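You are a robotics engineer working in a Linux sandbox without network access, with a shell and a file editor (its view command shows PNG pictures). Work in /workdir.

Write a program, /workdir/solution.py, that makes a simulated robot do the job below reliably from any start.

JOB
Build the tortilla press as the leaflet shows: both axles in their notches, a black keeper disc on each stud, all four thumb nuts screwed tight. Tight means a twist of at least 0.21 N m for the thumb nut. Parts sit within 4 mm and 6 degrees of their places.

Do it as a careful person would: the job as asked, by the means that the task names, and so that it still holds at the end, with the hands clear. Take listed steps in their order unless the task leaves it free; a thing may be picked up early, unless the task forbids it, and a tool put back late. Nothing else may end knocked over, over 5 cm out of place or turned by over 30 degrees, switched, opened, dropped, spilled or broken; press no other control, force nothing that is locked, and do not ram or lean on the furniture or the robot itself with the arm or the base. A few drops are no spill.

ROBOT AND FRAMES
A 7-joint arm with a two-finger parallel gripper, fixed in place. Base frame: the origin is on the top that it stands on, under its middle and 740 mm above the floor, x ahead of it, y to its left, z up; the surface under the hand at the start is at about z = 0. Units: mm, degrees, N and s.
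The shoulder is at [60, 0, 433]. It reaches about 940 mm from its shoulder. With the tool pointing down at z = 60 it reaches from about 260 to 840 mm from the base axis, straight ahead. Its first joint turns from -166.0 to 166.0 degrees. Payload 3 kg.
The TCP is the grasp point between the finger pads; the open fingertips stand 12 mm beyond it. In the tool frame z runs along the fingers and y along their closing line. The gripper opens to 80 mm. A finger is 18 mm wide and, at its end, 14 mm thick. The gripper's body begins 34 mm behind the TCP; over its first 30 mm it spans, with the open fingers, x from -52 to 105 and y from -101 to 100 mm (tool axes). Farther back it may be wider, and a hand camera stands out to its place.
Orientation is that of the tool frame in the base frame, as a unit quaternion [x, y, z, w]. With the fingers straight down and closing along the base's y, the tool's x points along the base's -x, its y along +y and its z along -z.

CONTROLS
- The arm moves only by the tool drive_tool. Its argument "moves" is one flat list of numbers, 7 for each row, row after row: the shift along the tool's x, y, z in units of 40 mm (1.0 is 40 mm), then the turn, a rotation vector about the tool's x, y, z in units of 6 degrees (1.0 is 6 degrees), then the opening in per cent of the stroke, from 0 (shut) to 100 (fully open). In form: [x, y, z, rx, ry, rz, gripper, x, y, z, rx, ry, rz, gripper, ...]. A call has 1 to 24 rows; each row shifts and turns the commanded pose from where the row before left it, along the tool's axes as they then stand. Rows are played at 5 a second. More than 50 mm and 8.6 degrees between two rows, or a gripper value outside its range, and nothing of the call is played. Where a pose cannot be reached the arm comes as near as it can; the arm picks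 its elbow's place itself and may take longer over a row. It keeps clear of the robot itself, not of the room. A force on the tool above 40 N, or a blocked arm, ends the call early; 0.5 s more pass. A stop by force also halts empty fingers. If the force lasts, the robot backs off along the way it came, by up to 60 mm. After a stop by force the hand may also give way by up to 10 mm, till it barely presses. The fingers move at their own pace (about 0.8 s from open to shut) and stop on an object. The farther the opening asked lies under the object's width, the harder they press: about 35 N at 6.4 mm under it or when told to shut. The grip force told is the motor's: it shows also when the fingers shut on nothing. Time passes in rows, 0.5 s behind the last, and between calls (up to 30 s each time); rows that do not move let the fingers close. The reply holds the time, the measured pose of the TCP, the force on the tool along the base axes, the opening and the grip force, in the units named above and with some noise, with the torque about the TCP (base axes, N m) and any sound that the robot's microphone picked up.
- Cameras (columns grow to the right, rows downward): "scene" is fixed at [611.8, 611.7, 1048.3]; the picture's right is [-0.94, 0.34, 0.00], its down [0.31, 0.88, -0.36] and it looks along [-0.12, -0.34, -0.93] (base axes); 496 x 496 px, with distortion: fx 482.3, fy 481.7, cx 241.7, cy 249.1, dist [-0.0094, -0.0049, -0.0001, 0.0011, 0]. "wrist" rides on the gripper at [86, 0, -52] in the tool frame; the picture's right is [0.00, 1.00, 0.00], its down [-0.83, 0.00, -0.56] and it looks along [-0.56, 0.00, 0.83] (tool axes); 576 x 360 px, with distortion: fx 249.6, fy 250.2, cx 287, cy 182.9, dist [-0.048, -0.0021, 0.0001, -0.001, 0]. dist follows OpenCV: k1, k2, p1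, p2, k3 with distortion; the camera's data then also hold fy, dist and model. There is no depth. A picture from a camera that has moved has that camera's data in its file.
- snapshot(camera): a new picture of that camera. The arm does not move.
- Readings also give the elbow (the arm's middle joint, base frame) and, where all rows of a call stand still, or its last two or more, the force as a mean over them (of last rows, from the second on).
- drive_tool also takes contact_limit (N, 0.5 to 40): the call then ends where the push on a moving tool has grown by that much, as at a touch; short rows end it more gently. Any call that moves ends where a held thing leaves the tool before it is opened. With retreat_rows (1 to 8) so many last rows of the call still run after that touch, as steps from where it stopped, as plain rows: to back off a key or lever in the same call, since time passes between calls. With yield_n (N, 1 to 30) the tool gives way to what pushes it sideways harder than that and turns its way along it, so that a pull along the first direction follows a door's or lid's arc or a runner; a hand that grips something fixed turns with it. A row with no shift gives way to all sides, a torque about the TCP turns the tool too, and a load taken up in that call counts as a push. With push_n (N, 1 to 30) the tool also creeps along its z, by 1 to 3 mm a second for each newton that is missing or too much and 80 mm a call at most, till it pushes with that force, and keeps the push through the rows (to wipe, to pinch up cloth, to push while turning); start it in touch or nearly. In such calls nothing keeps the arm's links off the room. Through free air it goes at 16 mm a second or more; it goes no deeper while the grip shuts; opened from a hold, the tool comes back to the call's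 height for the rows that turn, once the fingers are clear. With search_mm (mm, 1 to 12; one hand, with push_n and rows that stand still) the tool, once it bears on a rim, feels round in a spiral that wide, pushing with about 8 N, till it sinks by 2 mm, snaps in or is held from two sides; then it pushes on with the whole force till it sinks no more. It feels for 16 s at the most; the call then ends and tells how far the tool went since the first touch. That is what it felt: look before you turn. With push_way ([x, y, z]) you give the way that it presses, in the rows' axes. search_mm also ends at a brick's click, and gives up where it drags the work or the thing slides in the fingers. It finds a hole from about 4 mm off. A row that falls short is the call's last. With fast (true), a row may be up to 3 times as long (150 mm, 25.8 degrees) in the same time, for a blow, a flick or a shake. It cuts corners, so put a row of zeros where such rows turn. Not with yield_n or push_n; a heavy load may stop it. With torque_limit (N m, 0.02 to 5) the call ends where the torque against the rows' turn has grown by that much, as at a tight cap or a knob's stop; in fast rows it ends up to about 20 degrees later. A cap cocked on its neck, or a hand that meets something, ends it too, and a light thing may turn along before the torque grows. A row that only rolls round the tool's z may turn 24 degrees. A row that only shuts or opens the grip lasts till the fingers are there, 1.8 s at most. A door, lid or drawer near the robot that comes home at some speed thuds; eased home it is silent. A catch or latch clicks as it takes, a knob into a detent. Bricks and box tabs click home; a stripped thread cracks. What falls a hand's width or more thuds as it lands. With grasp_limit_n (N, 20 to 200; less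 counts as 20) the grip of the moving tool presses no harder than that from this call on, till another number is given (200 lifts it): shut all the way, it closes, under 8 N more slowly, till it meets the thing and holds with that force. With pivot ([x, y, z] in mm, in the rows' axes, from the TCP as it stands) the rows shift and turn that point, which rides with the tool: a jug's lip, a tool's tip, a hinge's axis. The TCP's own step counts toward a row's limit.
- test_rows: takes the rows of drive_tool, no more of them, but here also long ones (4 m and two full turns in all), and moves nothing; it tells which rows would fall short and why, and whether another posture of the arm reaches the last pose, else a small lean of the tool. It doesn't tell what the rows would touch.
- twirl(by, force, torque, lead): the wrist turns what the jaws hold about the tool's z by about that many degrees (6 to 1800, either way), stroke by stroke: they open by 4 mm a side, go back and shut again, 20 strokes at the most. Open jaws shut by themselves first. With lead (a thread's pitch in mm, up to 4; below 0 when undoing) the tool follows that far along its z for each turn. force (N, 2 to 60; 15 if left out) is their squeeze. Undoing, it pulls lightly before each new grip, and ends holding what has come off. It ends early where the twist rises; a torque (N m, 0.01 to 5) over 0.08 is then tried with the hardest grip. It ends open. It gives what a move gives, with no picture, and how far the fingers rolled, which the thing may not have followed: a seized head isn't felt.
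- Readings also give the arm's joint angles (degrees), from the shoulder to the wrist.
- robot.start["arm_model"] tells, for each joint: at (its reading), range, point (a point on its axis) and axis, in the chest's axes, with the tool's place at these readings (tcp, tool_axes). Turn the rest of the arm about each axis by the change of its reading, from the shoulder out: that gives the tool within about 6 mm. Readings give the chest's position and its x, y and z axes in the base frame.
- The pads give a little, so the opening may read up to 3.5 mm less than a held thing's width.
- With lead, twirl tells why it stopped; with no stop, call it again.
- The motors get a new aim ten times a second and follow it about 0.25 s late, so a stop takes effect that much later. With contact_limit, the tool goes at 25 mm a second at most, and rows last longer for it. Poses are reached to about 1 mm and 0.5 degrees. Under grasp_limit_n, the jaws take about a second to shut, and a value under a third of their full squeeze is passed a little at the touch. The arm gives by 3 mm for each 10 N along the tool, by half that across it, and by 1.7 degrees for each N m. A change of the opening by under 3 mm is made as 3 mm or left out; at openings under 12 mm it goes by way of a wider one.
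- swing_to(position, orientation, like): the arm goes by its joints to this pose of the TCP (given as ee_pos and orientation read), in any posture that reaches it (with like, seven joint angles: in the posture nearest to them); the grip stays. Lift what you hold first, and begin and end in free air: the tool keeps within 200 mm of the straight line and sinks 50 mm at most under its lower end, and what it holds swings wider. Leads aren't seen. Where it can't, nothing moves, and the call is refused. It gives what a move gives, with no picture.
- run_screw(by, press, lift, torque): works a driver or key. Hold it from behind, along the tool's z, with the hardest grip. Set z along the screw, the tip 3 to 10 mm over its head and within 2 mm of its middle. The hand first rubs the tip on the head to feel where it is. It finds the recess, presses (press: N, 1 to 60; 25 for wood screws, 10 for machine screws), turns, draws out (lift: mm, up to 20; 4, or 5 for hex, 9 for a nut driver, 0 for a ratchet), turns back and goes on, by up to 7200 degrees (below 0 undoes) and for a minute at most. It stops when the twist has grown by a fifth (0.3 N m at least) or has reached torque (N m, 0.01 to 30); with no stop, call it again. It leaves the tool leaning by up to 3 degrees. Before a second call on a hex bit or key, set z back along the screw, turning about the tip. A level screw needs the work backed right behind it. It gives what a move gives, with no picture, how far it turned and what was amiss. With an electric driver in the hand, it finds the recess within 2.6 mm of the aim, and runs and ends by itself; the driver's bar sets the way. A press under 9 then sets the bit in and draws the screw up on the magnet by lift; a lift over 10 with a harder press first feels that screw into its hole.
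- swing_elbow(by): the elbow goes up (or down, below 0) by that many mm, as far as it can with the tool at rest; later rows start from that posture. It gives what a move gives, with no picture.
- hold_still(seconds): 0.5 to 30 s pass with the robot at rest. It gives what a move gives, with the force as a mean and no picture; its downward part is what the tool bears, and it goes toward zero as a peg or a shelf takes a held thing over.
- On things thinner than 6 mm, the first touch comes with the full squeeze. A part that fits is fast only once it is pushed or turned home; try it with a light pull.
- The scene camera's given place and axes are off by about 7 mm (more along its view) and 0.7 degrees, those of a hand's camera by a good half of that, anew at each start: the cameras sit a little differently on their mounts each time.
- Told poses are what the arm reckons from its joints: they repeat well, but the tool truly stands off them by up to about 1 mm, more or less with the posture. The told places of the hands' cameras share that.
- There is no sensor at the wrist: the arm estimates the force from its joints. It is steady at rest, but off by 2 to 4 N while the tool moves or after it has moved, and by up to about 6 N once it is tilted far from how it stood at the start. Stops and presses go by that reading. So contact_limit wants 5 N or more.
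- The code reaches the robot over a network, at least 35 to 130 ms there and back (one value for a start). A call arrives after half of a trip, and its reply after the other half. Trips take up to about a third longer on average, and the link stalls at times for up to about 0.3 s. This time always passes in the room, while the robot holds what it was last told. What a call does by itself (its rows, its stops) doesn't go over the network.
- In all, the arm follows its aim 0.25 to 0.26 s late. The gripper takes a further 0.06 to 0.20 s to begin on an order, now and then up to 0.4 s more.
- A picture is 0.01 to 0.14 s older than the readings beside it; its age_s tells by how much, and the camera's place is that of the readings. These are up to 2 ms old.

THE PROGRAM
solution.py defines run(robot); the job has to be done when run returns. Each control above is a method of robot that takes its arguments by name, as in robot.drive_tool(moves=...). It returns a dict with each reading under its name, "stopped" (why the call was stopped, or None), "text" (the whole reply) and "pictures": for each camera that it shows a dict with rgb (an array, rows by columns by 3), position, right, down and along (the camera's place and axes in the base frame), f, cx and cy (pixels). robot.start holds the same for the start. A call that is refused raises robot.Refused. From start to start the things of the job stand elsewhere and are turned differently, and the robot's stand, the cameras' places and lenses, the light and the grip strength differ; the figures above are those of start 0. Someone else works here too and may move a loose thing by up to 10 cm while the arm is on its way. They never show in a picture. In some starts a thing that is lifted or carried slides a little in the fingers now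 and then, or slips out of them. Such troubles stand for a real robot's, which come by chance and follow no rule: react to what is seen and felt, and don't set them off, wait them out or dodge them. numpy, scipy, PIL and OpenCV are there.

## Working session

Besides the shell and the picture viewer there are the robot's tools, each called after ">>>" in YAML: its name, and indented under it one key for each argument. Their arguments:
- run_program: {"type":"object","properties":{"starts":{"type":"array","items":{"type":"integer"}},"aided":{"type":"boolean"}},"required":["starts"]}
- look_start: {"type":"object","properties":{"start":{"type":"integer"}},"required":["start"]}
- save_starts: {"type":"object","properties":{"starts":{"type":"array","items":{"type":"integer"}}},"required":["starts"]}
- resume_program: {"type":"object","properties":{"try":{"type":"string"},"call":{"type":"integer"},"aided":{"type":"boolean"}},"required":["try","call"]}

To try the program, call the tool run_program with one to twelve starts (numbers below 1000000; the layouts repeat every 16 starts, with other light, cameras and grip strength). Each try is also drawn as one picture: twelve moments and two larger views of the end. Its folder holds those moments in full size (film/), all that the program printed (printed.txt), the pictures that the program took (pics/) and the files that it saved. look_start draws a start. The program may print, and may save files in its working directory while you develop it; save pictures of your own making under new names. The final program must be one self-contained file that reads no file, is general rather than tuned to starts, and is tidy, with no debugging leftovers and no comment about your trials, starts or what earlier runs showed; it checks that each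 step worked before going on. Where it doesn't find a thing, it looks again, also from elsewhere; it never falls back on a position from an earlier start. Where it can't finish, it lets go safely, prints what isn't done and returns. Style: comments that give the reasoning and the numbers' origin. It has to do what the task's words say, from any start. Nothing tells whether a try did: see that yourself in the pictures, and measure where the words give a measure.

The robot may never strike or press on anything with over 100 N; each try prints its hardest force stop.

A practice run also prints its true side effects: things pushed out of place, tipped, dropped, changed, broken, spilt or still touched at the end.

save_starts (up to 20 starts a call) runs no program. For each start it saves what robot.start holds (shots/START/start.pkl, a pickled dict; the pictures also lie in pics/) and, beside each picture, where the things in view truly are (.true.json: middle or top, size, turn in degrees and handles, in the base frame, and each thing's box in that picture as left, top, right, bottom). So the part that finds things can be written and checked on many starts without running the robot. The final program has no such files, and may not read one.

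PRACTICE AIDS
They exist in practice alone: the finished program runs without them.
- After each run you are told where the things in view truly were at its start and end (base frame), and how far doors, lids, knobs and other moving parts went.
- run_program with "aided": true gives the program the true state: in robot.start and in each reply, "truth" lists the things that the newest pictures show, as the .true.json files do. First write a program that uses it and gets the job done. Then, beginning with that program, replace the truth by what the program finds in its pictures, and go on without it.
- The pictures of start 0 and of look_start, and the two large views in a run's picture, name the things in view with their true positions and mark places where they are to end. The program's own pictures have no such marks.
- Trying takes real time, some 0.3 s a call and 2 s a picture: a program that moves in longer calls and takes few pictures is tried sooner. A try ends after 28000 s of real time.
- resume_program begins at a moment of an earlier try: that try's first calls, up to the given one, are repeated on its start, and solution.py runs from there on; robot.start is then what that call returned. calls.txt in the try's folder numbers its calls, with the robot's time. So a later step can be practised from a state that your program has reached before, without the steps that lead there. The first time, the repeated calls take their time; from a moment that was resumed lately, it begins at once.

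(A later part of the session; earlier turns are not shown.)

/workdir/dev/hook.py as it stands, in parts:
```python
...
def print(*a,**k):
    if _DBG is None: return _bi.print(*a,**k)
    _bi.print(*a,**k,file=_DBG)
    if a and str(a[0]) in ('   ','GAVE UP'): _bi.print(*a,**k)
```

View /tmp/a.png

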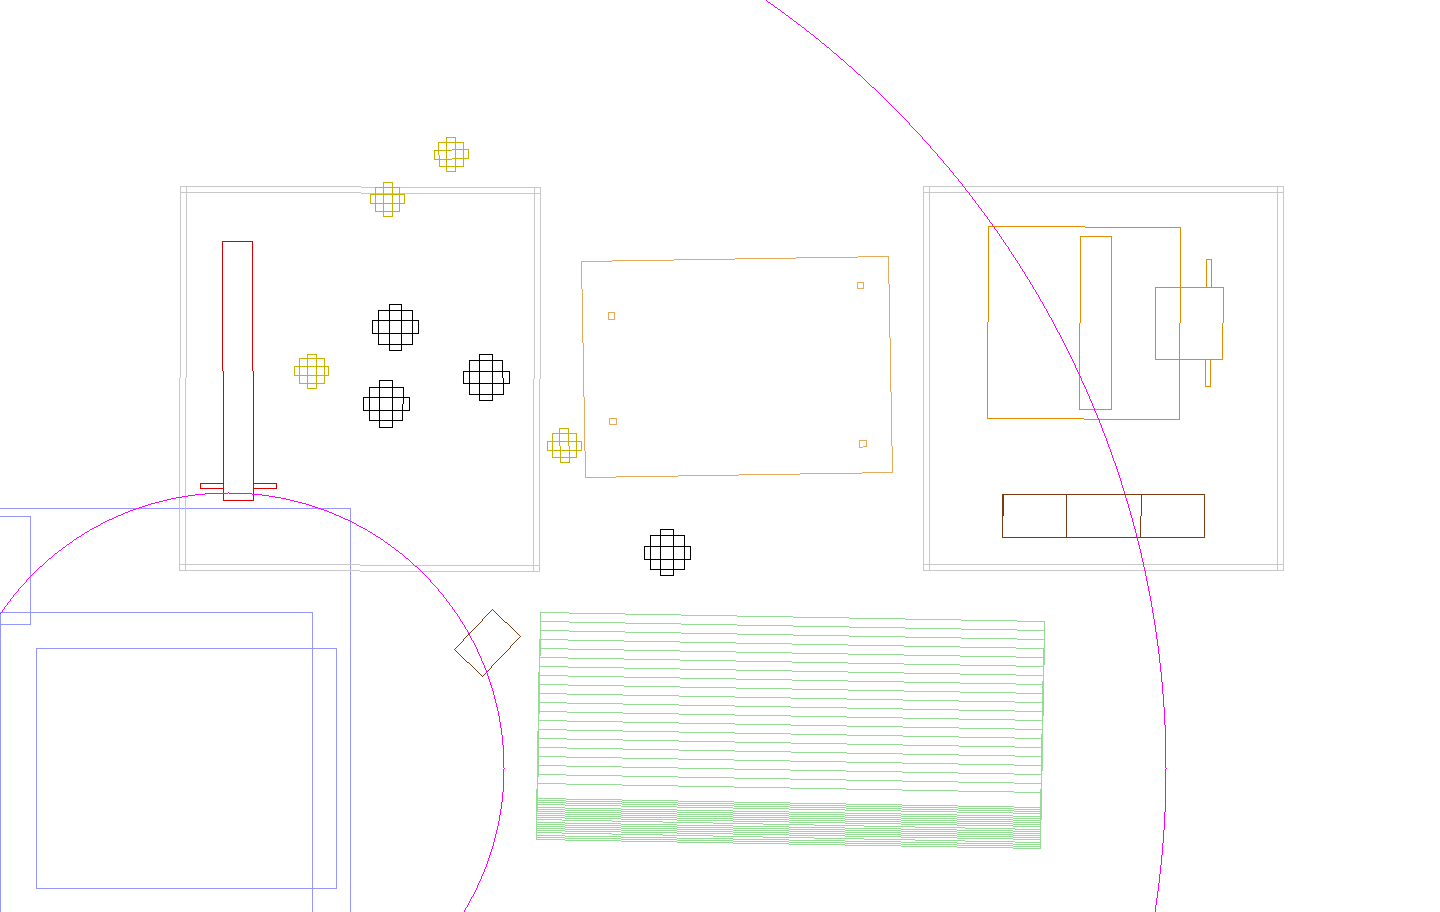

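```bash
cd /workdir/runs; grep -h -E "tighten|fingers rolled|^stopped" 019_start1/debug.txt | cut -c1-150 | tr '\n' '|' | sed 's/fingers rolled: //g; s/the twist at the wrist rose to the torque asked for/TW/g' ; echo; grep -h tighten 019_start{2,5}/debug.txt | cut -c1-170; python - <<'E'
import pickle
log=pickle.load(open('/workdir/runs/019_start5/log.pkl','rb'))
for i,(n,k,r) in enumerate(log):
    if n=='twirl': print(i,k,r['t']-[x[2]['t'] for x in log[:i] if isinstance(x[2],dict) and 't' in x[2]][-1],{a:b for a,b in r.items() if a not in('text','pictures','joint angles','chest axes','chest position','elbow','orientation')}); last=r
    if i>345: break
print(last['text'])
print([ (i,r['stopped']) for i,(n,k,r) in enumerate(log) if isinstance(r,dict) and r.get('stopped') and 'N' in r['stopped']][:8])
print(set(k for n,_,r in log if isinstance(r,dict) for k in r))
E
```

```text
1020.0|890.0|466.0|95.0|stopped: TW|1030.0|900.0|501.0|stopped: TW|1040.0|900.0|503.0|790.0|202.0|stopped: TW|1040.0|900.0|752.0|stopped: TW|  tighten 28.9 0.17 0.28 0.1 turned 36 None|  tighten 28.6 0.08 0.22 0.24 turned 8 stopped in row 5: the torque grew by the amount asked; the commanded pose is now the measured one|  tighten 28.6 0.11 -0.04 0.05 turned 36 None|  tighten 28.6 -0.07 -0.02 0.08 turned 3 stopped in row 3: the torque grew by the amount asked; the commanded pose is now the measured one|
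  tighten 29.4 0.02 0.17 0.23 turned 5 stopped in row 3: the torque grew by the amount asked; the commanded pose is now the measured one
  tighten 28.6 0.23 0.21 0.15 turned 7 stopped in row 3: the torque grew by the amount asked; the commanded pose is now the measured one
  tighten 28.6 -0.09 -0.08 0.1 turned 2 stopped in row 3: the torque grew by the amount asked; the commanded pose is now the measured one
  tighten 28.6 0.05 -0.09 -0.02 turned 14 stopped in row 7: the torque grew by the amount asked; the commanded pose is now the measured one
  tighten 28.3 0.15 -0.33 0.19 turned 0 stopped in row 2: the torque grew by the amount asked; the commanded pose is now the measured one
  tighten 28.3 -0.15 -0.3 -0.45 turned 2 stopped in row 3: the torque grew by the amount asked; the commanded pose is now the measured one
  tighten 29.2 -0.19 -0.37 -0.3 turned 1 stopped in row 2: the torque grew by the amount asked; the commanded pose is now the measured one
  tighten 29.0 -0.01 -0.22 -0.3 turned 1 stopped in row 2: the torque grew by the amount asked; the commanded pose is now the measured one
340 {'by': 1800, 'lead': 1.25, 'torque': 0.3} 65.40000000000009 {'stopped': None, 't': 644.2, 'ee_pos': [629.2, 342.5, 90.5], 'force': [1.0, -2.2, 0.6], 'mean force': [1.0, -2.05, 0.63], 'ft_torque': [0.11, 0.07, -0.16], 'finger_gap': 44.7, 'gripper_force': 0.0, 'stops so far': '3, the hardest at 43 N', 'fingers rolled': 1030.0, 'strokes': 7}
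341 {'by': 1800, 'lead': 1.25, 'torque': 0.3} 62.59999999999991 {'stopped': None, 't': 706.8, 'ee_pos': [629.0, 341.9, 88.5], 'force': [0.0, -0.5, -1.0], 'mean force': [-0.05, -0.55, -0.83], 'ft_torque': [0.03, -0.01, -0.02], 'finger_gap': 44.7, 'gripper_force': 0.1, 'stops so far': '3, the hardest at 43 N', 'fingers rolled': 890.0, 'strokes': 6}
342 {'by': 1800, 'lead': 1.25, 'torque': 0.3} 63.5 {'stopped': 'the twist at the wrist rose to the torque asked for', 't': 770.3, 'ee_pos': [628.8, 341.8, 86.7], 'force': [2.6, -1.8, -0.8], 'mean force': [2.54, -1.76, -0.74], 'ft_torque': [-0.06, 0.31, -0.06], 'finger_gap': 45.1, 'gripper_force': 0.0, 'stops so far': '3, the hardest at 43 N', 'fingers rolled': 320.0, 'strokes': 8}
t: 770.3
ee_pos: [628.8, 341.8, 86.7]
orientation: [-0.469, 0.883, -0.003, -0.009]
force: [2.6, -1.8, -0.8]
mean force: [2.54, -1.76, -0.74]
ft_torque: [-0.06, 0.31, -0.06]
finger_gap: 45.1
gripper_force: 0.0
joint angles: [21.3, 51.6, 10.4, 95.1, -14.6, 35.6, -16.1]
elbow: [332.0, 122.1, 566.1]
chest position: [0.0, 0.2, 433.0]
chest axes: [[1.0, 0.0, 0.0], [0.0, 1.0, 0.0], [0.0, 0.0, 1.0]]
stops so far: 3, the hardest at 43 N
fingers rolled: 320.0
strokes: 8
stopped: the twist at the wrist rose to the torque asked for
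[(94, 'stopped in row 1: the force on the tool passed its limit at 40 N (the readings are from after the stop); the commanded pose is now the measured one'), (103, 'stopped in row 1: the force on the tool passed its limit at 43 N (the readings are from after the stop); the commanded pose is now the measured one'), (110, 'stopped in row 1: the force on the tool passed its limit at 43 N (the readings are from after the stop); the commanded pose is now the measured one')]
{'stopped', 'finger_gap', 'stopped in row 3', 'stops so far', 'stopped in row 24', 'stopped in row 18', 'arm_model', 'pictures', 'fingers rolled', 'gripper_force', 't', 'chest position', 'mean force', 'joint angles', 'ee_pos', 'stopped in row 10', 'the tool went since the first touch', 'taken', 'stopped in row 7', 'stopped in row 5', 'text', 'stopped in row 1', 'stopped in row 9', "joints allow a turn about the tool's z of", 'ft_torque', 'stopped in row 12', 'force', 'strokes', 'stopped in row 2', 'stopped in row 4', 'elbow', 'chest axes', 'stopped in row 11', 'orientation', 'stopped in row 13'}
```

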